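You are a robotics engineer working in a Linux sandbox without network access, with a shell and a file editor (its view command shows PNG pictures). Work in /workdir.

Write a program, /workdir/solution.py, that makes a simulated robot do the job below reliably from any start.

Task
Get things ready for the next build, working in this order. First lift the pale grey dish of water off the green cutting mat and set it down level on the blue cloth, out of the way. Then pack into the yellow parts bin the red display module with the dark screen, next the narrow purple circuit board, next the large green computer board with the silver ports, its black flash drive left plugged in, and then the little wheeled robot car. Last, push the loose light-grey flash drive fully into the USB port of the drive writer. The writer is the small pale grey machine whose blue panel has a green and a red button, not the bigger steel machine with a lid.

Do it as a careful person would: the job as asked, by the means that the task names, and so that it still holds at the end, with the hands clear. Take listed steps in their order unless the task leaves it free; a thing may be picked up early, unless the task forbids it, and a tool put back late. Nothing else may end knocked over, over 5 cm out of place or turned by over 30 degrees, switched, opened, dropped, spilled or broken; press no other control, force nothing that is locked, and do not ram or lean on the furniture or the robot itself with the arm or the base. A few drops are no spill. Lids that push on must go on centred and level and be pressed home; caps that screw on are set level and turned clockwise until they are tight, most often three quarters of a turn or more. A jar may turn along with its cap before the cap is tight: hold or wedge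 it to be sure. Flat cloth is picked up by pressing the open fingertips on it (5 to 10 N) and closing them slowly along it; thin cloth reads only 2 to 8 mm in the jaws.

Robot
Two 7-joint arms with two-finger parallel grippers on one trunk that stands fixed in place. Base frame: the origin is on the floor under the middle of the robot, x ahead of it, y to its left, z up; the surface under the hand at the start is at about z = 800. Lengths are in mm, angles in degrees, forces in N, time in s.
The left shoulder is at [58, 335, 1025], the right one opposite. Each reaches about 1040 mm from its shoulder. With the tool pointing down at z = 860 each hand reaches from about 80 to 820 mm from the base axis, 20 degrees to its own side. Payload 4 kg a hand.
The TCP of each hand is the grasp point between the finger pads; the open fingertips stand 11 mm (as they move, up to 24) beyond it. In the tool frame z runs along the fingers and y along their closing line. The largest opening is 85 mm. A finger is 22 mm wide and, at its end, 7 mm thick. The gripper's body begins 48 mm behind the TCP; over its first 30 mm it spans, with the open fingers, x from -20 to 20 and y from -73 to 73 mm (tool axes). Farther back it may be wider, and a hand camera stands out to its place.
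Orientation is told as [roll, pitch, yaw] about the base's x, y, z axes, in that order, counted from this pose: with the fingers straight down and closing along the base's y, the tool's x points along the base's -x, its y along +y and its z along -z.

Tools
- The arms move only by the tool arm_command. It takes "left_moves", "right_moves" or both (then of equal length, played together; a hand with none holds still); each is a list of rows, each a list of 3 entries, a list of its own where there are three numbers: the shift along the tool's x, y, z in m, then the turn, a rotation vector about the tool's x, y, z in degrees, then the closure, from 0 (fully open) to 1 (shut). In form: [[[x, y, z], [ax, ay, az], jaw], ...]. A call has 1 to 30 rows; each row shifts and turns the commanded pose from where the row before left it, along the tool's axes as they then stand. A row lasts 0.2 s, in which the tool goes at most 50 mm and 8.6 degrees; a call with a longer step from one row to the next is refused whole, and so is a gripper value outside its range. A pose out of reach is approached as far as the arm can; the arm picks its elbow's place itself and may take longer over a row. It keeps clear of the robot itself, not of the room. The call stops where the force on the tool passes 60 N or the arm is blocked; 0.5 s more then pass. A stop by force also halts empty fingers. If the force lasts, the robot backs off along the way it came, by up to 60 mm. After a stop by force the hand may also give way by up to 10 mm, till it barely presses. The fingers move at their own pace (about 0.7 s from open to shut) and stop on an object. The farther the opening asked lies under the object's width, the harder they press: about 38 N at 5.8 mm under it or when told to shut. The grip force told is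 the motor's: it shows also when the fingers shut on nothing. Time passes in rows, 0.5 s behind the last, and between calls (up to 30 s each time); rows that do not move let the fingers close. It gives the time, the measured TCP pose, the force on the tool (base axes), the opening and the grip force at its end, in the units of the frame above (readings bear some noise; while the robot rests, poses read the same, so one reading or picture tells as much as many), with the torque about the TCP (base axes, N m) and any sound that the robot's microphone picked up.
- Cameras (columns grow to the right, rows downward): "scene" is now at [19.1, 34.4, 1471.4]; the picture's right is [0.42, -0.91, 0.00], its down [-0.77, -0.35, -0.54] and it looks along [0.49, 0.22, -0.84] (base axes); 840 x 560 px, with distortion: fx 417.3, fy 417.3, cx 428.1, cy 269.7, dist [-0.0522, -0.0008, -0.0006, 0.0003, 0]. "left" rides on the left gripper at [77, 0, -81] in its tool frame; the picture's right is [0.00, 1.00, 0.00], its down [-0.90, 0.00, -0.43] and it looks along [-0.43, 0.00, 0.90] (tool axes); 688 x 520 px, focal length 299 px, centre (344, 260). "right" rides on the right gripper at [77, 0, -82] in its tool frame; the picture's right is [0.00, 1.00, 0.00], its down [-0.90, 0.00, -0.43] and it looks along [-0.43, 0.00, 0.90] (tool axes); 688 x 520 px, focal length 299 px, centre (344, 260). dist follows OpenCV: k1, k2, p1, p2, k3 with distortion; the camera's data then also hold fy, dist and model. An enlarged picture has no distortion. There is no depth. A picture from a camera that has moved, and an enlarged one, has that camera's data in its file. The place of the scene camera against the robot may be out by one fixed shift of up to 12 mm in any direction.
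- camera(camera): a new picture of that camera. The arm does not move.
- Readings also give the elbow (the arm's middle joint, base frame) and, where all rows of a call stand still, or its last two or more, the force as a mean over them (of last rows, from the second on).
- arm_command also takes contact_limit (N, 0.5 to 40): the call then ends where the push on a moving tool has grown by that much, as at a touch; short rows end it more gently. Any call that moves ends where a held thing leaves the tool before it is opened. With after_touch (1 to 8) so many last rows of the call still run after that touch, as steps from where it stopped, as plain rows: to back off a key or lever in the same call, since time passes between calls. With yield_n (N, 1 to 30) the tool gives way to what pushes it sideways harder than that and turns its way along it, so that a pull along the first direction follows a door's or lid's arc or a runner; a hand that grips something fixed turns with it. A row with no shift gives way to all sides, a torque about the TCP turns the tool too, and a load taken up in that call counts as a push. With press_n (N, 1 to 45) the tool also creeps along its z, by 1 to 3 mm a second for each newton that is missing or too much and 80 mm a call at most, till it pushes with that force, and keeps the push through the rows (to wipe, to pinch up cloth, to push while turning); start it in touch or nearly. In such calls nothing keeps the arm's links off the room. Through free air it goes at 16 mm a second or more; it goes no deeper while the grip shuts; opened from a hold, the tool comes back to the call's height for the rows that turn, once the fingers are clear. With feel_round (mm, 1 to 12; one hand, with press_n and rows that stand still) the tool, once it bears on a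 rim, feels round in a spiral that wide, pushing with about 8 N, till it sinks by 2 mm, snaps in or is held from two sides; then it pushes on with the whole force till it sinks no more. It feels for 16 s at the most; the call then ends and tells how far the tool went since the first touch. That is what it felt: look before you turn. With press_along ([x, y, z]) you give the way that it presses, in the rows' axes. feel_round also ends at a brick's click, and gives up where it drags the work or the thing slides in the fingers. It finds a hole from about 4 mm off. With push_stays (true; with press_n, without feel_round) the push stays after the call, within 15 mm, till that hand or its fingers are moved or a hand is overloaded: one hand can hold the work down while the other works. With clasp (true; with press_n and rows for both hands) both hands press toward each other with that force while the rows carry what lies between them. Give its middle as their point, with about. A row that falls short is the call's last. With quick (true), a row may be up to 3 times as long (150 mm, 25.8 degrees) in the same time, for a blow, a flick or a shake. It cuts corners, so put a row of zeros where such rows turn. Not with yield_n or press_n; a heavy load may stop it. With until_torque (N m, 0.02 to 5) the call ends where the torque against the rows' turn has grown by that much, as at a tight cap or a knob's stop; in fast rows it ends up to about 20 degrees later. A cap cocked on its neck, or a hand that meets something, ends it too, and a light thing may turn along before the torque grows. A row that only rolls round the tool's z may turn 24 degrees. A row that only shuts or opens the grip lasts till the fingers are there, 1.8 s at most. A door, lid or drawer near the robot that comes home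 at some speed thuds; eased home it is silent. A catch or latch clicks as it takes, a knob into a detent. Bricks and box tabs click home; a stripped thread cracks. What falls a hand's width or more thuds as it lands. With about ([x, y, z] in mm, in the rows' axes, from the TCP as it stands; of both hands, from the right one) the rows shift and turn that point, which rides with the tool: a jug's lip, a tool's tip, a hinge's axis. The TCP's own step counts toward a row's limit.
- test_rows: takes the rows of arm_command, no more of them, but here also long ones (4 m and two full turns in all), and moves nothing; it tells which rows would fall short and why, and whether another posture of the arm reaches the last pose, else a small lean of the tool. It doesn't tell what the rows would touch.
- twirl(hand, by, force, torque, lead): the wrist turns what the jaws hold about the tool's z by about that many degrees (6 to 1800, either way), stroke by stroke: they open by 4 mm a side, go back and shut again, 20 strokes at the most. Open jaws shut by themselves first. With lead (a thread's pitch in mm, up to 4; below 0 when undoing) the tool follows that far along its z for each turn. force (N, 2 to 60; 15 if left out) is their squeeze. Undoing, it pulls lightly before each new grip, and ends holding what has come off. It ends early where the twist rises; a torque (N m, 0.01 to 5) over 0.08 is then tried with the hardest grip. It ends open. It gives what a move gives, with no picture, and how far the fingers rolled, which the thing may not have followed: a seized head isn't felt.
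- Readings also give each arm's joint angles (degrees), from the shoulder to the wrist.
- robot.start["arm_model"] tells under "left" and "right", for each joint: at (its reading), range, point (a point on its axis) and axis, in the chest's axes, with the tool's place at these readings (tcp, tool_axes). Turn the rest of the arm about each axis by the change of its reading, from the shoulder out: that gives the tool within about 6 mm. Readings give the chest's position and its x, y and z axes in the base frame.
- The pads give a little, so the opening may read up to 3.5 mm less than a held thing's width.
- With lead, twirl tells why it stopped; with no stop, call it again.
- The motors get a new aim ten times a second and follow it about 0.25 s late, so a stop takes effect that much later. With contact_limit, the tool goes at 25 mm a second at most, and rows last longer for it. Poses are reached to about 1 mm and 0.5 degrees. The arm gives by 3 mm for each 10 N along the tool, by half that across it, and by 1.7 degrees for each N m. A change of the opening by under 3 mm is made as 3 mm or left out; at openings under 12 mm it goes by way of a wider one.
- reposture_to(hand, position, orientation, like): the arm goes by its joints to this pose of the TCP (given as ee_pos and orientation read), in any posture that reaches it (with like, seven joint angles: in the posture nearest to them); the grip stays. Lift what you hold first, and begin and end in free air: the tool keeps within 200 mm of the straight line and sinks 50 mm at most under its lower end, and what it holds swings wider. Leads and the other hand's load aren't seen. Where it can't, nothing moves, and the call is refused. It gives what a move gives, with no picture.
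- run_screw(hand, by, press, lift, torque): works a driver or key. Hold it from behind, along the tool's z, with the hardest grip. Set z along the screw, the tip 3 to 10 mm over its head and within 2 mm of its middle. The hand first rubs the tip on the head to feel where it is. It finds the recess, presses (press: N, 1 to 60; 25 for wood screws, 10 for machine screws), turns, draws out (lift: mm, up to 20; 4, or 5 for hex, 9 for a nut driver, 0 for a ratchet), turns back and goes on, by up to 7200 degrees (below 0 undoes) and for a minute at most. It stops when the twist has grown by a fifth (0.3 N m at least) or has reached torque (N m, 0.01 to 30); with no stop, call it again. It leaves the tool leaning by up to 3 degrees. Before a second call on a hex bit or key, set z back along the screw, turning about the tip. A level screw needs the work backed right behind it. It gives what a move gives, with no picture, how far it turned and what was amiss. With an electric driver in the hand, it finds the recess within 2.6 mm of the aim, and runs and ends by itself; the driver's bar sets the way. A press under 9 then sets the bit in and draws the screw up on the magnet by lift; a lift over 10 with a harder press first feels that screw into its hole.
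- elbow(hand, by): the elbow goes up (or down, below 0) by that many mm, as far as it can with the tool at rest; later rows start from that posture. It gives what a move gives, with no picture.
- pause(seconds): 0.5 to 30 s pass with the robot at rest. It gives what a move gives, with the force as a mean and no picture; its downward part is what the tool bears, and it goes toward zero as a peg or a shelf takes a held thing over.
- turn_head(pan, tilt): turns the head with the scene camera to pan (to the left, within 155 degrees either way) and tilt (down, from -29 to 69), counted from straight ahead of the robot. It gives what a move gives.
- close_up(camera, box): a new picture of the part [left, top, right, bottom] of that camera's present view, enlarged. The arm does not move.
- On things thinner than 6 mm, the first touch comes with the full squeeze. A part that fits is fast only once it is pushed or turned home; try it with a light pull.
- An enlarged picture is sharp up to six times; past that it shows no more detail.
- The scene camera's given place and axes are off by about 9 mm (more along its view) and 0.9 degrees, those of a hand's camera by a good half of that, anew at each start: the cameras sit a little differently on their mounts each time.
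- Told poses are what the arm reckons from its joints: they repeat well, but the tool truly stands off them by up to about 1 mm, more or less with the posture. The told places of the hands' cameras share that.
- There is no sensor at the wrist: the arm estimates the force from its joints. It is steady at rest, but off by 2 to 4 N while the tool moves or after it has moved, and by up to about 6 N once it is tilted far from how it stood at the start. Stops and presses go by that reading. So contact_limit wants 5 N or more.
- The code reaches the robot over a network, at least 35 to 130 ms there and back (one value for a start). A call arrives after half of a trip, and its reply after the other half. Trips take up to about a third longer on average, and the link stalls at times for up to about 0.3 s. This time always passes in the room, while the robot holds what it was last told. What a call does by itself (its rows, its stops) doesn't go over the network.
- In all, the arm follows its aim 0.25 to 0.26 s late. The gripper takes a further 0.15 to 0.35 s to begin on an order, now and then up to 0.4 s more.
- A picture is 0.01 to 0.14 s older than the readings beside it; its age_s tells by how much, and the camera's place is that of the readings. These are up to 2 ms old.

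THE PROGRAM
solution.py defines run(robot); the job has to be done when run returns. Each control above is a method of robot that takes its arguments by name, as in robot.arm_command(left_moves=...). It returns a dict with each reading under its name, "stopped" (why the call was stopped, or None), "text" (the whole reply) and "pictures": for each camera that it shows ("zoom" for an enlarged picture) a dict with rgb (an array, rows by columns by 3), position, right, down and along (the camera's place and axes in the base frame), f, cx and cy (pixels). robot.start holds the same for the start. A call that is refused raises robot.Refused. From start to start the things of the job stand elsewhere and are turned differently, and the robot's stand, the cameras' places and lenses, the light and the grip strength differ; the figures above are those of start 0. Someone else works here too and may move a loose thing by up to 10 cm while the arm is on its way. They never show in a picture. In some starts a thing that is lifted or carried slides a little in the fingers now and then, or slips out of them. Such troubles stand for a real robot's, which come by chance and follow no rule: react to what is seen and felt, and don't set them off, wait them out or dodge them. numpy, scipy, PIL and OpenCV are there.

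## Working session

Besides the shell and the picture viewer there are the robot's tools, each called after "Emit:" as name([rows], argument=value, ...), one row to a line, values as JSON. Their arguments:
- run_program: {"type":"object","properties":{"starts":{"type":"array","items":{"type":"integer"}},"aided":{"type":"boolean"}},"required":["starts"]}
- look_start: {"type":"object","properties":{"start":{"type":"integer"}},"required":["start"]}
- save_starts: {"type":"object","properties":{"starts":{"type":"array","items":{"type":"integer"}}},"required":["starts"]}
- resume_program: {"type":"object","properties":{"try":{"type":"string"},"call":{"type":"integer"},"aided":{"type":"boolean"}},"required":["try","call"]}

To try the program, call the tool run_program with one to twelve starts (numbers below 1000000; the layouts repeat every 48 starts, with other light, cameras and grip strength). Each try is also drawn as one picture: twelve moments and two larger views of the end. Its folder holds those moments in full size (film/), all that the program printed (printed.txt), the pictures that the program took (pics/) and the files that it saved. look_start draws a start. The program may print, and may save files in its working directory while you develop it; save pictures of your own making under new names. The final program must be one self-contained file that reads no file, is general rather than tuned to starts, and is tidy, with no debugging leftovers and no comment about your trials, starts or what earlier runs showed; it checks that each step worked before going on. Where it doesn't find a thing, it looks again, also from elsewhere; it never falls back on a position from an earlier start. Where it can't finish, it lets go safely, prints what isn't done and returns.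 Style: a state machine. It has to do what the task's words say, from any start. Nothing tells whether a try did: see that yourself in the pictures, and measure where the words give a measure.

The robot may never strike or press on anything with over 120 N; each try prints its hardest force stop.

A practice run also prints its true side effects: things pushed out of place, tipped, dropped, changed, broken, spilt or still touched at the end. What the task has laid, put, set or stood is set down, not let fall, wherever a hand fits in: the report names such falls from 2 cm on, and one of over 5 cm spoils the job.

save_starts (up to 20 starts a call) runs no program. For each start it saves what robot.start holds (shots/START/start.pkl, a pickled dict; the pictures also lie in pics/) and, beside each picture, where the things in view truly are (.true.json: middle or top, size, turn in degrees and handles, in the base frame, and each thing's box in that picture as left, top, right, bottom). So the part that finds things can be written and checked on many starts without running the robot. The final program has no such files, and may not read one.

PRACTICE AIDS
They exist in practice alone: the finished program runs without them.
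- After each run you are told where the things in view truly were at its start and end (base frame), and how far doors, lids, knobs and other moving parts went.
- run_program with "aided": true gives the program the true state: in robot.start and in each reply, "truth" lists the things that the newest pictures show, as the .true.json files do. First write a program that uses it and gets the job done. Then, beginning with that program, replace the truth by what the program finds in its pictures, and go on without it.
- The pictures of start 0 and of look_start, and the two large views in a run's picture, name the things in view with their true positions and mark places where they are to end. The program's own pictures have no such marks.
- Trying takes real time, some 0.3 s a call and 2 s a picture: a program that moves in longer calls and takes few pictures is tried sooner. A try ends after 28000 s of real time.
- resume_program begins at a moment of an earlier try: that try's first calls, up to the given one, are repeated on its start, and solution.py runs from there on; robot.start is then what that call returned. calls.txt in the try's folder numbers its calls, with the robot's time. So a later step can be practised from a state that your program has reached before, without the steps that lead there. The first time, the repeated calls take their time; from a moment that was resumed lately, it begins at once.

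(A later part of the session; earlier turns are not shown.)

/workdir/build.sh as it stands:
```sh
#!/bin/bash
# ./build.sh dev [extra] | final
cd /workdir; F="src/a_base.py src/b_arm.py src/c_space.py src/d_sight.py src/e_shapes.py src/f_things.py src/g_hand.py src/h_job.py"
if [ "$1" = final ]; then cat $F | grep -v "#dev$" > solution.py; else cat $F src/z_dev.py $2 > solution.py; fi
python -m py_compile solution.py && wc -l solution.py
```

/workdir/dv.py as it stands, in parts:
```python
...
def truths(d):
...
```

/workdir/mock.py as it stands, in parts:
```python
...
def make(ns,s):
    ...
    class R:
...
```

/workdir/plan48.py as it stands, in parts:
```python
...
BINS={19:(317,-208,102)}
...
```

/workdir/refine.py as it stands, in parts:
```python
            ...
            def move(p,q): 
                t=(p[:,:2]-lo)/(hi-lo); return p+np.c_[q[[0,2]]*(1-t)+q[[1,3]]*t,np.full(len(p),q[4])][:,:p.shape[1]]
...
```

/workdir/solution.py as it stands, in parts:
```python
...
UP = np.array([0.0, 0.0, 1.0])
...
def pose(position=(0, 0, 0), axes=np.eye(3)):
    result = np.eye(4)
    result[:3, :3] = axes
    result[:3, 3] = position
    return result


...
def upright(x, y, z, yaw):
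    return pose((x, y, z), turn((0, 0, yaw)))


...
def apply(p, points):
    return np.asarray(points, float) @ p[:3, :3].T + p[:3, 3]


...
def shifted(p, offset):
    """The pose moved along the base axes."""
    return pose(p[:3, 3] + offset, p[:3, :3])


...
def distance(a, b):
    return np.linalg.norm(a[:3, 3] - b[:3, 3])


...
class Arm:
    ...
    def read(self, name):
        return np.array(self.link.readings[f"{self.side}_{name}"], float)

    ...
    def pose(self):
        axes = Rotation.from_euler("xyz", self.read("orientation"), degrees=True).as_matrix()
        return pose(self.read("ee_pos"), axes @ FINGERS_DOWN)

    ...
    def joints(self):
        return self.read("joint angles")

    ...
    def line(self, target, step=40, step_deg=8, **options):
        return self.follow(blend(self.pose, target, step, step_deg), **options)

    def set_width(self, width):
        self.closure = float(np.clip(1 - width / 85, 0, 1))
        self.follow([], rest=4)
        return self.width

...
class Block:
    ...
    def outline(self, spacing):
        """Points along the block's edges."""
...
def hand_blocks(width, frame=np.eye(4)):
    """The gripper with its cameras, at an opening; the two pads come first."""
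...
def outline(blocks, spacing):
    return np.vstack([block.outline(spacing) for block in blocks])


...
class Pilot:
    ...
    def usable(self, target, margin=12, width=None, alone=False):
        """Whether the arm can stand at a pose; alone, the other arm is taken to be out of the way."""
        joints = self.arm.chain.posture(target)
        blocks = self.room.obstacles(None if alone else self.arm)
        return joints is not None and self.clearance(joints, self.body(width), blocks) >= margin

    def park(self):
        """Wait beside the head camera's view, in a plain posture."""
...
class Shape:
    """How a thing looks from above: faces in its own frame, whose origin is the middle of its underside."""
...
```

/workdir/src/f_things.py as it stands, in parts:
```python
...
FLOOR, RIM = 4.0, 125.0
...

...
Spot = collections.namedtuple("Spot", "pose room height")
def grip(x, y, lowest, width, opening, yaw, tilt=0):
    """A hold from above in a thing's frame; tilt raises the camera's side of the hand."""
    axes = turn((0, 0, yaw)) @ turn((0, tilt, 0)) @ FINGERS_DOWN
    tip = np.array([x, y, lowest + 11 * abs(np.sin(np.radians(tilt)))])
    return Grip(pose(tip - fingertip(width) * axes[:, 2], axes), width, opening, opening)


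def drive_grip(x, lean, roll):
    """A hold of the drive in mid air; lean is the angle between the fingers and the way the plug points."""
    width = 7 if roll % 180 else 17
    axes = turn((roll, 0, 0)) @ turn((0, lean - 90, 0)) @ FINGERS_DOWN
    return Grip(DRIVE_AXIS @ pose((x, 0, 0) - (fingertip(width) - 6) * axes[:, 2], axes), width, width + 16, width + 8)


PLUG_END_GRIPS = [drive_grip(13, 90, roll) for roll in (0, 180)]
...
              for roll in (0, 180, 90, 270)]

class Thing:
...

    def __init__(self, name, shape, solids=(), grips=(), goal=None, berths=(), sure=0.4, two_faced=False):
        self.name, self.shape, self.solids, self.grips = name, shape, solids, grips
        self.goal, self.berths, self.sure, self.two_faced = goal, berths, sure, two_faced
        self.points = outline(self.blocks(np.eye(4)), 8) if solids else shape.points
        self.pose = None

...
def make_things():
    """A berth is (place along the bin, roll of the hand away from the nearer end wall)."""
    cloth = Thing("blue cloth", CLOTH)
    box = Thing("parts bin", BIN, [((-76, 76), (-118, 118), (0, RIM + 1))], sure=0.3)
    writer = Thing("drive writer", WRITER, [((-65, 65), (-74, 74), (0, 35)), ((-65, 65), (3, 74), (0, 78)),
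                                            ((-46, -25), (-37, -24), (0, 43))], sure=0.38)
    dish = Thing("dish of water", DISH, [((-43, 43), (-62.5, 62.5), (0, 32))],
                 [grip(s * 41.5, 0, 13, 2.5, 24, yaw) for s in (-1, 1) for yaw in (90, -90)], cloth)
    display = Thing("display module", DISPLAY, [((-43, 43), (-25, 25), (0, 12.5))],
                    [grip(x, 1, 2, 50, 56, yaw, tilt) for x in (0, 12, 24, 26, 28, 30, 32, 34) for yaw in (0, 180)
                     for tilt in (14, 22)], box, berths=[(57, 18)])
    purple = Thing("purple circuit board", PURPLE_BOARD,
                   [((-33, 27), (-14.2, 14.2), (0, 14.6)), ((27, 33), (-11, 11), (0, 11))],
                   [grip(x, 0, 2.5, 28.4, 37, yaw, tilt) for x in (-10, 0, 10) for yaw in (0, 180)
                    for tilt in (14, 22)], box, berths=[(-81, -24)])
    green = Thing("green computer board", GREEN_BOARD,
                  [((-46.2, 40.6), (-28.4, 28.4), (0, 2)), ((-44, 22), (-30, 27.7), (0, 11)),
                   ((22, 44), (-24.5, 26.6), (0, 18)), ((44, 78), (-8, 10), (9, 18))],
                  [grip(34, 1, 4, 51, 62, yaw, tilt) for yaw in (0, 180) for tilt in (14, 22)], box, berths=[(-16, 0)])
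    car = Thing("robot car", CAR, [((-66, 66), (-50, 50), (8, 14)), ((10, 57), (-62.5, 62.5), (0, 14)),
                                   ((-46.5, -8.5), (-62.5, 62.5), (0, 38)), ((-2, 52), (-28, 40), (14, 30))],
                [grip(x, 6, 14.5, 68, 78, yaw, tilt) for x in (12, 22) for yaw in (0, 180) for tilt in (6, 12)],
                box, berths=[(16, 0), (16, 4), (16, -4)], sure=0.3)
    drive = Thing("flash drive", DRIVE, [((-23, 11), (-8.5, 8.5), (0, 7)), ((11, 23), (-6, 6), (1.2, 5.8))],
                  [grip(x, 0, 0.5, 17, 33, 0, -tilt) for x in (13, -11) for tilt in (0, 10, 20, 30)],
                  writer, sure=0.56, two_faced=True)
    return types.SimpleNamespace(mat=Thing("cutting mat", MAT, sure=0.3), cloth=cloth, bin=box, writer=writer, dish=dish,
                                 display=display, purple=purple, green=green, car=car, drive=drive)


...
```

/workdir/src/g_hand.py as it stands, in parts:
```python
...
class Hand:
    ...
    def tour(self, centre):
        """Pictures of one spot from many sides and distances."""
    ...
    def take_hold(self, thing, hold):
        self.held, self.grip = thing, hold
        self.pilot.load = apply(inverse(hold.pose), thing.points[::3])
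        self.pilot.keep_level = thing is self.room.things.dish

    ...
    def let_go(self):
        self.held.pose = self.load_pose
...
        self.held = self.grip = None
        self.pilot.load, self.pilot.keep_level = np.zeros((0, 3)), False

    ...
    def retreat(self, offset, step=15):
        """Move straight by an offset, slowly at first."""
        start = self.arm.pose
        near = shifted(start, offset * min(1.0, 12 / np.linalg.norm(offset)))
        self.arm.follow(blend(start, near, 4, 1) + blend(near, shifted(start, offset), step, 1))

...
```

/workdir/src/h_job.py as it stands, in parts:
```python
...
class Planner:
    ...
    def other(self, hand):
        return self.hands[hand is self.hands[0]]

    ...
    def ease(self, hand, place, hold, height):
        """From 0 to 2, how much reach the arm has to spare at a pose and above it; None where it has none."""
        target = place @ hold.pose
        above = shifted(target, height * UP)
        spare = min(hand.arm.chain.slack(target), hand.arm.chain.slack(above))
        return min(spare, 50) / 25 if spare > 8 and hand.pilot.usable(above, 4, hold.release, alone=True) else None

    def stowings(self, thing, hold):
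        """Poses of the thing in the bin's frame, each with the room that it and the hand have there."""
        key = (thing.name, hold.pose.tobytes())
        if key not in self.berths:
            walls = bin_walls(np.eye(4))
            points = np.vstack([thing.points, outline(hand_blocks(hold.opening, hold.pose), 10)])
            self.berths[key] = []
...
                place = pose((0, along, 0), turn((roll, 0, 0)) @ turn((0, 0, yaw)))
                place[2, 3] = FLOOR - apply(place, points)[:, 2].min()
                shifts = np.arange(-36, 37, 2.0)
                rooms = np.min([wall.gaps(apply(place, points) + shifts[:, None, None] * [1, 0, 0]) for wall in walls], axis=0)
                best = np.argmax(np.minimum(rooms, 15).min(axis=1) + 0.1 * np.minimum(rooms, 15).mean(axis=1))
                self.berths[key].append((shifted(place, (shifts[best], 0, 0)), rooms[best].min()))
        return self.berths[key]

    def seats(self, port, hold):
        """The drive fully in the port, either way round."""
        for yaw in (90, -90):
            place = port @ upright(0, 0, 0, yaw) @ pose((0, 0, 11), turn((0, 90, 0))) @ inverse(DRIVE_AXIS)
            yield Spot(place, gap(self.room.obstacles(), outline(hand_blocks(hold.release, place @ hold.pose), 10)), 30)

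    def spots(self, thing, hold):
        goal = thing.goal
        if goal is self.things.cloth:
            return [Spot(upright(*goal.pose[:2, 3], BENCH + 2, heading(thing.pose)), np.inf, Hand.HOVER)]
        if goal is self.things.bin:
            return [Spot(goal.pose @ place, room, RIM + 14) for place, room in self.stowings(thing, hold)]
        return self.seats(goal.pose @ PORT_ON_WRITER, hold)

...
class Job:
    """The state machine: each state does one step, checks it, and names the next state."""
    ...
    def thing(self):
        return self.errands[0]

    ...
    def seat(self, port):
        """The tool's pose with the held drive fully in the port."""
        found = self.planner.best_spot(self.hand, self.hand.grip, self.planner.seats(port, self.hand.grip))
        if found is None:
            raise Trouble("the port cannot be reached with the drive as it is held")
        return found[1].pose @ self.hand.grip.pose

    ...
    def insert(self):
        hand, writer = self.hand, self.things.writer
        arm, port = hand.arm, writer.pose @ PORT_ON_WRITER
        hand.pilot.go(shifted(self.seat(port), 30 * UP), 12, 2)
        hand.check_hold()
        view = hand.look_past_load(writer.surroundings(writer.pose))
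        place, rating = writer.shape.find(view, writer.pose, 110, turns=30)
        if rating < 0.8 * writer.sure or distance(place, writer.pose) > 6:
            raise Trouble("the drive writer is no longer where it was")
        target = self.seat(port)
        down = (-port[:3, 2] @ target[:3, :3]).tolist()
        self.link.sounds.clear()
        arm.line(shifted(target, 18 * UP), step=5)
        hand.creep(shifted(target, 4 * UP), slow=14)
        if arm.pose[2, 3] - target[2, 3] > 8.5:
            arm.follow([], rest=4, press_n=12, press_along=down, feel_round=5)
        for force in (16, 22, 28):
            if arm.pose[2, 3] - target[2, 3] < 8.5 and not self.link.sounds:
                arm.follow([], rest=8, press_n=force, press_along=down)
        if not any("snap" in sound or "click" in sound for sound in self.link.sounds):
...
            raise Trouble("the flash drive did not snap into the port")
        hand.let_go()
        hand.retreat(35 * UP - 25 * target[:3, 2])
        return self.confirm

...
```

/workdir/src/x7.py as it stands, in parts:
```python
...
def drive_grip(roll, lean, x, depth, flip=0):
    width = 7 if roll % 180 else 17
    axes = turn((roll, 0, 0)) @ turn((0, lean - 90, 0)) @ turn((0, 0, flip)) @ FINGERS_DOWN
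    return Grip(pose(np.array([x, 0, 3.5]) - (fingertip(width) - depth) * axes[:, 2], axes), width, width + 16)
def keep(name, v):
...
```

```bash
cd /workdir
python - <<'E'
def sub(p,a,b,n=1):
    s=open(p).read(); assert s.count(a)>=1,(p,a); open(p,'w').write(s.replace(a,b) if n==0 else s.replace(a,b,n))
sub('build.sh','then cat $F > solution.py','then cat $F | grep -v "#dev$" > solution.py')
sub('src/f_things.py','''TAIL_GRIPS = [drive_grip(-15, lean, roll) for lean in (65, 55, 72, 45, 35, 25) for roll in (0, 180, 90, 270)]''',
'''TAIL_GRIPS = [drive_grip(x, lean, roll) for x, lean in ((-15, 65), (-15, 55), (-15, 72), (-15, 45), (-18, 51), (-15, 30))
              for roll in (0, 180, 90, 270)]''')
sub('src/f_things.py','''Grip = collections.namedtuple("Grip", "pose width opening")''','''Grip = collections.namedtuple("Grip", "pose width opening release")''')
sub('src/f_things.py','''axes), width, opening)''','''axes), width, opening, opening)''')
sub('src/f_things.py','''axes), width, width + 16)''','''axes), width, width + 16, width + 8)''')
sub('src/f_things.py','berth=None, sure','berths=(), sure')
sub('src/f_things.py','self.goal, self.berth, self.sure, self.two_faced = goal, berth, sure','self.goal, self.berths, self.sure, self.two_faced = goal, berths, sure')
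sub('src/f_things.py','berth=(57, 18)','berths=[(57, 18)]')
sub('src/f_things.py','berth=(-81, -24)','berths=[(-81, -24)]')
sub('src/f_things.py','berth=(-16, 0)','berths=[(-16, 0)]')
sub('src/f_things.py','berth=(16, 0)','berths=[(16, 0), (16, 4), (16, -4)]')
sub('src/f_things.py','for x in (12, 22) for yaw in (0, 180) for tilt in (0, 8)]','for x in (12, 22) for yaw in (0, 180) for tilt in (6, 12)]')
sub('src/g_hand.py','self.arm.set_width(self.grip.opening)\n        self.held = self.grip = None','self.arm.set_width(self.grip.release)\n        self.held = self.grip = None')
sub('src/h_job.py','''            along, roll = thing.berth
''','')
sub('src/h_job.py','''            for yaw in (0, 180):
                place = pose((0, along''','''            for (along, roll), yaw in itertools.product(thing.berths, (0, 180)):
                place = pose((0, along''')
sub('src/h_job.py','outline(hand_blocks(hold.opening, place @ hold.pose), 10)), 45)','outline(hand_blocks(hold.release, place @ hold.pose), 10)), 30)')
sub('src/h_job.py','hand.pilot.usable(above, 4, hold.opening, alone=True)','hand.pilot.usable(above, 4, hold.release, alone=True)')
sub('src/h_job.py','shifted(self.seat(port), 45 * UP)','shifted(self.seat(port), 30 * UP)')
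sub('src/h_job.py','hand.retreat(45 * UP)','hand.retreat(30 * UP)')
sub('src/h_job.py','Spot(goal.pose @ place, room, RIM + 20)','Spot(goal.pose @ place, room, RIM + 14)')
E
./build.sh dev
cat > mockrun.py <<'E'
"""whole job on the kinematic stand-in, with sight replaced by the truth"""
exec(open('/workdir/plan48.py').read().split("if __name__")[0])
def log(*a,**k): pass
_d6=d6
def play(s,verbose=False,move=None):
    j=Job(mock.make(globals(),s)); T=truths(f'start{s}'); th=j.things; off=T['disp'][:2,3]-[686,43]; R=j.link.robot
    if 'bin' not in T: T['bin']=upright(*(BINS.get(s,(290,-280,30))[:2]),800,BINS.get(s,(0,0,30))[2])
    W={getattr(th,a).name:T[b] for a,b in dict(dish='dish',display='disp',purple='mcu',green='sbc',car='car',bin='bin',writer='writer',drive='drive').items()}
    W[th.mat.name]=upright(*(off+[674,50]),800,0); W[th.cloth.name]=upright(*(off+[374,350]),800,0)
    if move: move(W)
    S=j.scout; notes=[]
    def req(t,hint=None):
        if t.pose is None: t.pose=W[t.name]
        return True
    S.locate=req; S.refit=lambda *a,**k:True; S.check_goal=lambda g:None; S.search=lambda *a,**k:True
    S.free_places=lambda t:[upright(*apply(th.mat.pose,(-120,y,0))[:2],800,0) for y in (0,70)]
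    def survey():
        for h in j.hands: h.pilot.park()
        req(th.mat); req(th.bin); fr=apply(th.mat.pose,(-74,0,5))
        for h in j.hands: h.tour(fr); h.pilot.park()
        return j.take_stock
    j.survey=survey
    for h in j.hands:
        h.inspect=lambda holder:None
        def close_on(thing,hold,h=h): h.arm.set_width(hold.width); h.take_hold(thing,hold); return True
        h.close_on=close_on
        def creep(target,slow=12,limit=6,h=h):
            if j.hand is h and h.held and h.held is not th.drive or (h.held is None and j.thing is th.drive and not j.planner.other(h).held): target=shifted(target,8*UP)
            h.arm.line(target,step=5,step_deg=1); j.link.sounds.append('snap')
            if distance(h.arm.pose,target)>4: notes.append(f'short {distance(h.arm.pose,target):.0f} {j.thing.name}')
            return distance(h.arm.pose,target)
        h.creep=creep
        def unwind(f=h.pilot.unwind,h=h): notes.append('unwind %s %s'%(h.arm.side[0],j.state)); f()
        h.pilot.unwind=unwind
    Shape.fit=lambda self,views,place,**k:place
    Shape.find=lambda self,view,frame,*a,**k:(frame,0.5)
    state=j.survey; t=time.time(); seq=[]
    while state:
        j.state=state.__name__+':'+(j.thing.name[:5] if j.errands else ''); seq.append(state.__name__)
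        if verbose: print(j.state,*[h.arm.joints.round() for h in j.hands])
        try: state=state()
        except Trouble as e: notes.append(f'!!{j.state} {e}'); break
        if len(seq)>60: notes.append('LOOP'); break
    print(s,'rows',R.rows,'rep',R.rep,'ho',seq.count('hand_over'),'relay',seq.count('relay'),'%.0fs'%(time.time()-t),notes,flush=True)
    return j
if __name__=='__main__':
    for s in map(int,sys.argv[1:]) if sys.argv[1:] else range(48): play(s)
E
timeout 500 python mockrun.py 0 1 6 18 35 2>&1 | grep -v "all done"
```

```text
1731 solution.py
0 rows 1233 rep 2 ho 1 relay 0 16s ['unwind r take_stock:dish ', 'unwind r hand_over:flash']
1 rows 1237 rep 3 ho 1 relay 0 14s ['unwind l survey:dish ']
6 rows 1304 rep 4 ho 1 relay 0 16s ['unwind l survey:dish ', 'unwind l survey:dish ', 'unwind r take_stock:dish ', 'short 20 purple circuit board']
18 rows 1345 rep 4 ho 2 relay 0 17s ['unwind r survey:dish ', 'unwind r take_stock:dish ', 'unwind r finish:']
35 rows 1390 rep 4 ho 2 relay 0 21s ['unwind l survey:dish ', 'unwind r take_stock:dish ', 'unwind r hand_over:flash', 'unwind l hand_over:flash']
```

Emit:
run_program(starts=[0,1,4,6,18,35])

```text
start 0: the program ran to its end; ended at 703 s after 301 calls; force stops 0; side effects: none; picture: runs/017_start0/film.png
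truly, at the start (base frame, mm): water dish middle [570.0, 195.0, 819.0], turned 0.0 degrees; screen cloth middle [377.0, 348.0, 801.0], its own corners [[261.0, 457.0, 801.0], [267.0, 239.0, 802.0], [487.0, 244.0, 801.0], [481.0, 461.0, 801.0]], 100% lying open; display module middle [686.0, 43.0, 809.0], turned -78.0 degrees; board bin top [381.0, -195.0, 804.0], turned -169.0 degrees; microcontroller board middle [639.0, 48.0, 814.0], turned -79.0 degrees; single-board computer middle [618.0, -14.0, 816.0], turned 62.0 degrees; robot car middle [710.0, 175.0, 818.0], turned -93.0 degrees; flash drive writer middle [962.0, 64.0, 839.0], turned -107.0 degrees; parts bin middle [381.0, -195.0, 862.0], turned -169.0 degrees; probe lead middle [522.0, -245.0, 815.0]; multimeter dial middle [577.0, -250.0, 839.0], turned to 0.0 degrees (shut 0.0, open 120.0); multimeter middle [589.0, -250.0, 820.0], turned -90.0 degrees; ultrasonic distance sensor middle [648.0, -81.0, 818.0], turned -79.0 degrees; small lithium cell middle [635.0, -122.0, 805.0], turned -86.0 degrees; servo motor middle [545.0, 335.0, 813.0], turned -55.0 degrees; charger module middle [669.0, -109.0, 808.0], turned -108.0 degrees
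truly, at the end (base frame, mm): water dish middle [386.0, 376.0, 817.0], turned -2.0 degrees; screen cloth middle [377.0, 348.0, 801.0], its own corners [[260.0, 457.0, 801.0], [267.0, 239.0, 802.0], [487.0, 244.0, 801.0], [480.0, 462.0, 801.0]], 100% lying open; display module middle [380.0, -253.0, 807.0], turned -170.0 degrees; board bin top [381.0, -195.0, 804.0], turned -169.0 degrees; microcontroller board middle [393.0, -109.0, 811.0], turned 11.0 degrees; single-board computer middle [395.0, -176.0, 813.0], turned -78.0 degrees; robot car middle [389.0, -213.0, 832.0], turned 13.0 degrees; flash drive writer middle [962.0, 64.0, 839.0], turned -107.0 degrees; left robot wheel middle [375.0, -275.0, 833.0], turned to 3.3 degrees (shut 0.0, open 360.0); robot power switch middle [341.0, -228.0, 846.0], slid to 0.0 (shut 0.0, open 8.0); board brush middle [570.0, -615.0, 817.0], turned -10.0 degrees; vice jaw middle [570.0, 443.0, 826.0], slid to 0.0 (shut 0.0, open 30.0); meter probe middle [522.0, -388.0, 805.0], turned -90.0 degrees; board vice middle [570.0, 470.0, 820.0], turned -90.0 degrees; lithium cell middle [580.0, -548.0, 812.0], turned -90.0 degrees; lithium cell middle [580.0, -514.0, 812.0], turned -90.0 degrees
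truly, parts that move: multimeter dial turns from 0 (shut) to 120 (open) degrees: 0 at the start, 0 to 0 on the way, 0 at the end; vice jaw slides from 0 (shut) to 30 (open) mm: 0 at the start, 0 to 0 on the way, 0 at the end; left robot wheel turns from 0 (shut) to 360 (open) degrees: -0 at the start, -0 to 3.3 on the way, 3.3 at the end; task lamp arm turns from 0 (shut) to 50 (open) degrees: 0 at the start, 0 to 0 on the way, 0 at the end; robot power switch slides from 0 (shut) to 8 (open) mm: 0 at the start, 0 to 0 on the way, 0 at the end; test motor disc turns from 0 (shut) to 360 (open) degrees: -0 at the start, -0 to -0 on the way, -0 at the end; right robot wheel turns from 0 (shut) to 360 (open) degrees: -0 at the start, -0.5 to 2.9 on the way, 0.2 at the end; vice screw turns from 0 (shut) to 1800 (open) degrees: 0 at the start, 0 to 0 on the way, 0 at the end
verify: the dish of water is not made out where it was set down
insert: the flash drive did not snap into the port
all done

start 1: the program ran to its end; ended at 533 s after 221 calls; force stops 0; side effects: none; picture: runs/017_start1/film.png
truly, at the start (base frame, mm): water dish middle [570.0, 195.0, 819.0], turned 0.0 degrees; screen cloth middle [377.0, 348.0, 801.0], its own corners [[261.0, 457.0, 801.0], [267.0, 239.0, 802.0], [487.0, 244.0, 801.0], [481.0, 461.0, 801.0]], 100% lying open; display module middle [686.0, 43.0, 809.0], turned -78.0 degrees; board bin top [350.0, -171.0, 804.0], turned -146.0 degrees; microcontroller board middle [639.0, 48.0, 814.0], turned -79.0 degrees; single-board computer middle [618.0, -14.0, 816.0], turned 62.0 degrees; robot car middle [710.0, 175.0, 818.0], turned -93.0 degrees; flash drive writer middle [931.0, -82.0, 839.0],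 turned -6.0 degrees; parts bin middle [350.0, -171.0, 862.0], turned -146.0 degrees; multimeter dial middle [577.0, -250.0, 839.0], turned to 0.0 degrees (shut 0.0, open 120.0); probe lead middle [522.0, -245.0, 815.0]; ultrasonic distance sensor middle [648.0, -81.0, 818.0], turned -79.0 degrees; multimeter middle [589.0, -250.0, 820.0], turned -90.0 degrees; small lithium cell middle [635.0, -122.0, 805.0], turned -86.0 degrees; touch sensor middle [607.0, 42.0, 808.0], turned -79.0 degrees; flash drive middle [667.0, -39.0, 822.0], turned 62.0 degrees
truly, at the end (base frame, mm): water dish middle [362.0, 324.0, 817.0], turned -6.0 degrees; screen cloth middle [378.0, 348.0, 801.0], its own corners [[261.0, 456.0, 801.0], [268.0, 239.0, 802.0], [488.0, 244.0, 801.0], [481.0, 462.0, 801.0]], 100% lying open; display module middle [376.0, -225.0, 807.0], turned -146.0 degrees; board bin top [350.0, -171.0, 804.0], turned -145.0 degrees; microcontroller board middle [282.0, -120.0, 811.0], turned -145.0 degrees; single-board computer middle [353.0, -148.0, 813.0], turned -55.0 degrees; robot car middle [361.0, -185.0, 832.0], turned -144.0 degrees; flash drive writer middle [931.0, -82.0, 839.0], turned -6.0 degrees; board brush middle [570.0, -615.0, 817.0], turned -10.0 degrees; vice jaw middle [570.0, 443.0, 826.0], slid to 0.0 (shut 0.0, open 30.0); meter probe middle [522.0, -388.0, 805.0], turned -90.0 degrees; motor driver module middle [334.0, -209.0, 848.0], turned -144.0 degrees; board vice middle [570.0, 470.0, 820.0], turned -90.0 degrees; lithium cell middle [580.0, -548.0, 812.0], turned -90.0 degrees; lithium cell middle [580.0, -514.0, 812.0], turned -90.0 degrees; lithium cell middle [580.0, -480.0, 812.0], turned -90.0 degrees
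truly, parts that move: multimeter dial turns from 0 (shut) to 120 (open) degrees: 0 at the start, 0 to 0 on the way, 0 at the end; vice jaw slides from 0 (shut) to 30 (open) mm: 0 at the start, 0 to 0 on the way, 0 at the end; vice screw turns from 0 (shut) to 1800 (open) degrees: 0 at the start, 0 to 0 on the way, 0 at the end; left robot wheel turns from 0 (shut) to 360 (open) degrees: -0 at the start, -0.4 to -0 on the way, -0.3 at the end; robot power switch slides from 0 (shut) to 8 (open) mm: 0 at the start, 0 to 0 on the way, 0 at the end; task lamp arm turns from 0 (shut) to 50 (open) degrees: 0 at the start, 0 to 0 on the way, 0 at the end; test motor disc turns from 0 (shut) to 360 (open) degrees: -0 at the start, -0 to -0 on the way, -0 at the end; right robot wheel turns from 0 (shut) to 360 (open) degrees: -0 at the start, -1.4 to 0.1 on the way, -1.4 at the end
calibrate: the left arm finds no clear way
all done

start 4: the program ran to its end; ended at 1179 s after 552 calls; force stops 0; side effects: none; picture: runs/017_start4/film.png
truly, at the start (base frame, mm): water dish middle [520.0, 195.0, 819.0], turned 0.0 degrees; screen cloth middle [327.0, 348.0, 801.0], its own corners [[211.0, 457.0, 801.0], [217.0, 239.0, 802.0], [437.0, 244.0, 801.0], [431.0, 461.0, 801.0]], 100% lying open; display module middle [636.0, 43.0, 809.0], turned -78.0 degrees; board bin top [312.0, -256.0, 804.0], turned -70.0 degrees; microcontroller board middle [589.0, 48.0, 814.0], turned -79.0 degrees; single-board computer middle [568.0, -14.0, 816.0], turned 62.0 degrees; robot car middle [671.0, 204.0, 818.0], turned -93.0 degrees; flash drive writer middle [856.0, 23.0, 839.0], turned -97.0 degrees; servo motor middle [495.0, 335.0, 813.0], turned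 -55.0 degrees; parts bin middle [312.0, -256.0, 862.0], turned -70.0 degrees; left robot wheel middle [614.0, 235.0, 822.0], turned to -0.0 degrees (shut 0.0, open 360.0); relay middle [565.0, 335.0, 809.0], turned -80.0 degrees; vice screw middle [520.0, 401.0, 822.0], turned to 0.0 degrees (shut 0.0, open 1800.0); touch sensor middle [557.0, 42.0, 808.0], turned -79.0 degrees; probe lead middle [472.0, -245.0, 815.0]; multimeter dial middle [527.0, -250.0, 839.0], turned to 0.0 degrees (shut 0.0, open 120.0)
truly, at the end (base frame, mm): water dish middle [327.0, 342.0, 817.0], turned 0.0 degrees; screen cloth middle [327.0, 348.0, 801.0], its own corners [[211.0, 457.0, 801.0], [217.0, 239.0, 802.0], [437.0, 244.0, 801.0], [431.0, 461.0, 801.0]], 100% lying open; display module middle [372.0, -249.0, 807.0], turned -71.0 degrees; board bin top [312.0, -256.0, 804.0], turned -70.0 degrees; microcontroller board middle [251.0, -310.0, 811.0], turned -70.0 degrees; single-board computer middle [290.0, -248.0, 813.0], turned 20.0 degrees; robot car middle [326.0, -253.0, 833.0], turned -70.0 degrees; flash drive writer middle [856.0, 22.0, 839.0], turned -97.0 degrees; motor driver module middle [342.0, -285.0, 849.0], turned -70.0 degrees; flash drive middle [310.0, -299.0, 819.0], turned 20.0 degrees; vice jaw middle [520.0, 443.0, 826.0], slid to 0.0 (shut 0.0, open 30.0); board brush middle [520.0, -615.0, 817.0], turned -10.0 degrees; board vice middle [520.0, 470.0, 820.0], turned -90.0 degrees; lithium cell middle [530.0, -548.0, 812.0], turned -90.0 degrees; parts bin middle [312.0, -256.0, 862.0], turned -70.0 degrees; lithium cell middle [530.0, -514.0, 812.0], turned -90.0 degrees
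truly, parts that move: left robot wheel turns from 0 (shut) to 360 (open) degrees: -0 at the start, -0 to 0.9 on the way, 0.9 at the end; vice screw turns from 0 (shut) to 1800 (open) degrees: 0 at the start, 0 to 0 on the way, 0 at the end; multimeter dial turns from 0 (shut) to 120 (open) degrees: 0 at the start, 0 to 0 on the way, 0 at the end; vice jaw slides from 0 (shut) to 30 (open) mm: 0 at the start, 0 to 0 on the way, 0 at the end; task lamp arm turns from 0 (shut) to 50 (open) degrees: 0 at the start, 0 to 0 on the way, 0 at the end; robot power switch slides from 0 (shut) to 8 (open) mm: 0 at the start, 0 to 0 on the way, 0 at the end; right robot wheel turns from 0 (shut) to 360 (open) degrees: -0 at the start, -0 to -0 on the way, -0 at the end; wake key slides from 0 (shut) to 0 (open) mm: -0 at the start, -0 to -0 on the way, -0 at the end
dispatch: the display module has left the fingers
aim: the right arm was stopped on its way: stopped in row 14 (right hand): the held thing left the tool; the commanded pose is now the measured one
insert: the port cannot be reached with the drive as it is held
insert: the flash drive did not snap into the port
insert: the port cannot be reached with the drive as it is held
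aim: the port is not made out
insert: the flash drive did not snap into the port
seek: the flash drive is not to be seen
seek: the flash drive is not to be seen
seek: the flash drive is not to be seen
not done: the flash drive is not at the drive writer

start 6: the program ran to its end; ended at 320 s after 149 calls; force stops 0; side effects: none; picture: runs/017_start6/film.png
truly, at the start (base frame, mm): water dish middle [520.0, 145.0, 819.0], turned 0.0 degrees; screen cloth middle [327.0, 298.0, 801.0], its own corners [[211.0, 407.0, 801.0], [217.0, 189.0, 802.0], [437.0, 194.0, 801.0], [431.0, 411.0, 801.0]], 100% lying open; display module middle [636.0, -7.0, 809.0], turned -78.0 degrees; board bin top [320.0, -277.0, 804.0], turned -143.0 degrees; microcontroller board middle [589.0, -2.0, 814.0], turned -79.0 degrees; single-board computer middle [568.0, -64.0, 816.0], turned 62.0 degrees; robot car middle [660.0, 125.0, 818.0], turned -93.0 degrees; flash drive writer middle [853.0, -94.0, 839.0], turned -8.0 degrees; servo motor middle [495.0, 285.0, 813.0], turned -55.0 degrees; vice screw middle [520.0, 351.0, 822.0], turned to 0.0 degrees (shut 0.0, open 1800.0); relay middle [565.0, 285.0, 809.0], turned -80.0 degrees; vice jaw middle [520.0, 393.0, 826.0], slid to 0.0 (shut 0.0, open 30.0); parts bin middle [320.0, -277.0, 862.0], turned -143.0 degrees; left robot wheel middle [603.0, 156.0, 822.0], turned to -0.0 degrees (shut 0.0, open 360.0); multimeter dial middle [527.0, -300.0, 839.0], turned to 0.0 degrees (shut 0.0, open 120.0); board vice middle [520.0, 420.0, 820.0], turned -90.0 degrees
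truly, at the end (base frame, mm): water dish middle [328.0, 325.0, 817.0], turned -1.0 degrees; screen cloth middle [327.0, 298.0, 801.0], its own corners [[211.0, 407.0, 801.0], [217.0, 189.0, 802.0], [437.0, 194.0, 801.0], [431.0, 412.0, 801.0]], 100% lying open; display module middle [346.0, -331.0, 807.0], turned -145.0 degrees; board bin top [320.0, -277.0, 804.0], turned -143.0 degrees; microcontroller board middle [589.0, -2.0, 814.0], turned -78.0 degrees; single-board computer middle [567.0, -64.0, 816.0], turned 63.0 degrees; robot car middle [660.0, 125.0, 818.0], turned -93.0 degrees; flash drive writer middle [853.0, -94.0, 839.0], turned -8.0 degrees; parts bin middle [320.0, -277.0, 862.0], turned -143.0 degrees; meter probe middle [472.0, -438.0, 805.0], turned -90.0 degrees; lithium cell middle [530.0, -530.0, 812.0], turned -90.0 degrees; lithium cell middle [530.0, -564.0, 812.0], turned -90.0 degrees; meter probe middle [502.0, -438.0, 805.0], turned -90.0 degrees; lithium cell middle [530.0, -598.0, 812.0], turned -90.0 degrees; cell tray middle [530.0, -565.0, 805.0], turned -90.0 degrees; board brush middle [520.0, -665.0, 817.0], turned -10.0 degrees
truly, parts that move: vice screw turns from 0 (shut) to 1800 (open) degrees: 0 at the start, 0 to 0 on the way, 0 at the end; vice jaw slides from 0 (shut) to 30 (open) mm: 0 at the start, 0 to 0 on the way, 0 at the end; left robot wheel turns from 0 (shut) to 360 (open) degrees: -0 at the start, -0 to -0 on the way, -0 at the end; multimeter dial turns from 0 (shut) to 120 (open) degrees: 0 at the start, 0 to 0 on the way, 0 at the end; task lamp arm turns from 0 (shut) to 50 (open) degrees: 0 at the start, 0 to 0 on the way, 0 at the end; robot power switch slides from 0 (shut) to 8 (open) mm: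 0 at the start, 0 to 0 on the way, 0 at the end; right robot wheel turns from 0 (shut) to 360 (open) degrees: -0 at the start, -0 to -0 on the way, -0 at the end; wake key slides from 0 (shut) to 0 (open) mm: -0 at the start, -0 to -0 on the way, -0 at the end
deliver: the parts bin is no longer where it was
recover: the parts bin is not made out from above
recover: the parts bin is not made out from above
recover: the parts bin is not made out from above
recover: the parts bin is not made out from above
recover: the parts bin is not made out from above
recover: the parts bin is not made out from above
recover: the parts bin is not made out from above
recover: the parts bin is not made out from above
not done: the purple circuit board is not at the parts bin
not done: the green computer board is not at the parts bin
not done: the robot car is not at the parts bin
not done: the flash drive is not at the drive writer

start 18: the program ran to its end; ended at 906 s after 370 calls; force stops 0; side effects: none; picture: runs/017_start18/film.png
truly, at the start (base frame, mm): water dish middle [570.0, 195.0, 819.0], turned 0.0 degrees; screen cloth middle [377.0, 348.0, 801.0], its own corners [[261.0, 457.0, 801.0], [267.0, 239.0, 802.0], [487.0, 244.0, 801.0], [481.0, 461.0, 801.0]], 100% lying open; display module middle [686.0, 43.0, 809.0], turned -78.0 degrees; board bin top [350.0, -251.0, 804.0], turned 162.0 degrees; microcontroller board middle [639.0, 48.0, 814.0], turned -79.0 degrees; single-board computer middle [618.0, -14.0, 816.0], turned 62.0 degrees; robot car middle [706.0, 204.0, 818.0], turned -80.0 degrees; flash drive writer middle [924.0, -46.0, 839.0], turned -179.0 degrees; servo motor middle [545.0, 335.0, 813.0], turned -55.0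 degrees; parts bin middle [350.0, -251.0, 862.0], turned 162.0 degrees; left robot wheel middle [645.0, 222.0, 822.0], turned to -0.0 degrees (shut 0.0, open 360.0); touch sensor middle [607.0, 42.0, 808.0], turned -79.0 degrees; relay middle [615.0, 335.0, 809.0], turned -80.0 degrees; vice screw middle [570.0, 401.0, 822.0], turned to 0.0 degrees (shut 0.0, open 1800.0); robot power switch middle [694.0, 255.0, 828.0], slid to 0.0 (shut 0.0, open 8.0); motor driver module middle [715.0, 168.0, 832.0], turned -80.0 degrees
truly, at the end (base frame, mm): water dish middle [379.0, 347.0, 817.0], turned 10.0 degrees; screen cloth middle [377.0, 348.0, 801.0], its own corners [[261.0, 457.0, 801.0], [267.0, 239.0, 802.0], [487.0, 244.0, 801.0], [481.0, 461.0, 801.0]], 100% lying open; display module middle [352.0, -295.0, 807.0], turned -14.0 degrees; board bin top [353.0, -237.0, 804.0], turned 162.0 degrees; microcontroller board middle [405.0, -165.0, 811.0], turned -17.0 degrees; single-board computer middle [345.0, -213.0, 813.0], turned 73.0 degrees; robot car middle [347.0, -250.0, 830.0], turned -21.0 degrees; flash drive writer middle [924.0, -46.0, 839.0], turned -179.0 degrees; left robot wheel middle [300.0, -294.0, 824.0], turned to -17.0 degrees (shut 0.0, open 360.0); motor driver module middle [379.0, -262.0, 850.0], turned -21.0 degrees; parts bin middle [353.0, -237.0, 862.0], turned 162.0 degrees; robot power switch middle [296.0, -236.0, 831.0], slid to 0.0 (shut 0.0, open 8.0); vice jaw middle [570.0, 443.0, 826.0], slid to 0.0 (shut 0.0, open 30.0); board brush middle [570.0, -615.0, 817.0], turned -10.0 degrees; board vice middle [570.0, 470.0, 820.0], turned -90.0 degrees; meter probe middle [522.0, -388.0, 805.0], turned -90.0 degrees
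truly, parts that move: left robot wheel turns from 0 (shut) to 360 (open) degrees: -0 at the start, -17 to 3.8 on the way, -17 at the end; vice screw turns from 0 (shut) to 1800 (open) degrees: 0 at the start, 0 to 0 on the way, 0 at the end; robot power switch slides from 0 (shut) to 8 (open) mm: 0 at the start, 0 to 0 on the way, 0 at the end; multimeter dial turns from 0 (shut) to 120 (open) degrees: 0 at the start, 0 to 0 on the way, 0 at the end; vice jaw slides from 0 (shut) to 30 (open) mm: 0 at the start, 0 to 0 on the way, 0 at the end; task lamp arm turns from 0 (shut) to 50 (open) degrees: 0 at the start, 0 to 0 on the way, 0 at the end; test motor disc turns from 0 (shut) to 360 (open) degrees: -0 at the start, -0 to -0 on the way, -0 at the end; right robot wheel turns from 0 (shut) to 360 (open) degrees: -0 at the start, -0 to -0 on the way, -0 at the end
deliver: the parts bin is no longer where it was
deliver: the parts bin is no longer where it was
insert: the drive writer is no longer where it was
insert: the drive writer is no longer where it was
insert: the drive writer is no longer where it was
insert: the drive writer is no longer where it was
insert: the drive writer is no longer where it was
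insert: the drive writer is no longer where it was
insert: the drive writer is no longer where it was
insert: the drive writer is no longer where it was
insert: the drive writer is no longer where it was
not done: the flash drive is not at the drive writer

start 35: the program ran to its end; ended at 1978 s after 1044 calls; force stops 0; side effects: none; picture: runs/017_start35/film.png
truly, at the start (base frame, mm): water dish middle [570.0, 195.0, 819.0], turned 0.0 degrees; screen cloth middle [377.0, 348.0, 801.0], its own corners [[261.0, 457.0, 801.0], [267.0, 239.0, 802.0], [487.0, 244.0, 801.0], [481.0, 461.0, 801.0]], 100% lying open; display module middle [686.0, 43.0, 809.0], turned -78.0 degrees; board bin top [406.0, -131.0, 804.0], turned -175.0 degrees; microcontroller board middle [639.0, 48.0, 814.0], turned -79.0 degrees; single-board computer middle [618.0, -14.0, 816.0], turned 62.0 degrees; robot car middle [710.0, 175.0, 818.0], turned -93.0 degrees; flash drive writer middle [912.0, 12.0, 839.0], turned 97.0 degrees; parts bin middle [406.0, -131.0, 862.0], turned -175.0 degrees; probe lead middle [522.0, -245.0, 815.0]; multimeter dial middle [577.0, -250.0, 839.0], turned to 0.0 degrees (shut 0.0, open 120.0); multimeter middle [589.0, -250.0, 820.0], turned -90.0 degrees; ultrasonic distance sensor middle [647.0, -81.0, 818.0], turned -79.0 degrees; small lithium cell middle [635.0, -122.0, 805.0], turned -86.0 degrees; charger module middle [669.0, -109.0, 808.0], turned -108.0 degrees; flash drive middle [667.0, -39.0, 822.0], turned 62.0 degrees
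truly, at the end (base frame, mm): water dish middle [394.0, 376.0, 817.0], turned -1.0 degrees; screen cloth middle [377.0, 348.0, 801.0], its own corners [[261.0, 457.0, 801.0], [267.0, 239.0, 802.0], [487.0, 244.0, 801.0], [481.0, 461.0, 801.0]], 100% lying open; display module middle [396.0, -191.0, 807.0], turned -178.0 degrees; board bin top [406.0, -132.0, 804.0], turned -175.0 degrees; microcontroller board middle [428.0, -50.0, 811.0], turned 3.0 degrees; single-board computer middle [420.0, -115.0, 813.0], turned -85.0 degrees; robot car middle [408.0, -152.0, 832.0], turned -171.0 degrees; flash drive writer middle [912.0, 12.0, 839.0], turned 97.0 degrees; vice jaw middle [570.0, 443.0, 826.0], slid to 0.0 (shut 0.0, open 30.0); board brush middle [570.0, -615.0, 817.0], turned -10.0 degrees; board vice middle [570.0, 470.0, 820.0], turned -90.0 degrees; meter probe middle [522.0, -388.0, 805.0], turned -90.0 degrees; lithium cell middle [580.0, -548.0, 812.0], turned -90.0 degrees; lithium cell middle [580.0, -514.0, 812.0], turned -90.0 degrees; lithium cell middle [580.0, -480.0, 812.0], turned -90.0 degrees; vice screw middle [570.0, 401.0, 822.0], turned to 0.0 degrees (shut 0.0, open 1800.0)
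truly, parts that move: multimeter dial turns from 0 (shut) to 120 (open) degrees: 0 at the start, 0 to 0 on the way, 0 at the end; vice jaw slides from 0 (shut) to 30 (open) mm: 0 at the start, 0 to 0 on the way, 0 at the end; vice screw turns from 0 (shut) to 1800 (open) degrees: 0 at the start, 0 to 0 on the way, 0 at the end; left robot wheel turns from 0 (shut) to 360 (open) degrees: -0 at the start, -0 to 1.9 on the way, 1.9 at the end; task lamp arm turns from 0 (shut) to 50 (open) degrees: 0 at the start, 0 to 0 on the way, 0 at the end; robot power switch slides from 0 (shut) to 8 (open) mm: -0 at the start, -0 to -0 on the way, 0 at the end; right robot wheel turns from 0 (shut) to 360 (open) degrees: -0 at the start, -3.2 to -0 on the way, -3.2 at the end; wake key slides from 0 (shut) to 0 (open) mm: -0 at the start, -0 to -0 on the way, -0 at the end
verify: the display module is not made out where it was set down
verify: the robot car is not made out where it was set down
relay: the right arm was stopped on its way: stopped in row 6 (right hand): the held thing left the tool; the commanded pose is now the measured one
seek: the right arm finds no clear way
seek: the flash drive is not to be seen
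seek: the flash drive is not to be seen
seek: the flash drive is not to be seen
seek: the flash drive is not to be seen
seek: the flash drive is not to be seen
seek: the flash drive is not to be seen
seek: the flash drive is not to be seen
not done: the flash drive is not at the drive writer
```

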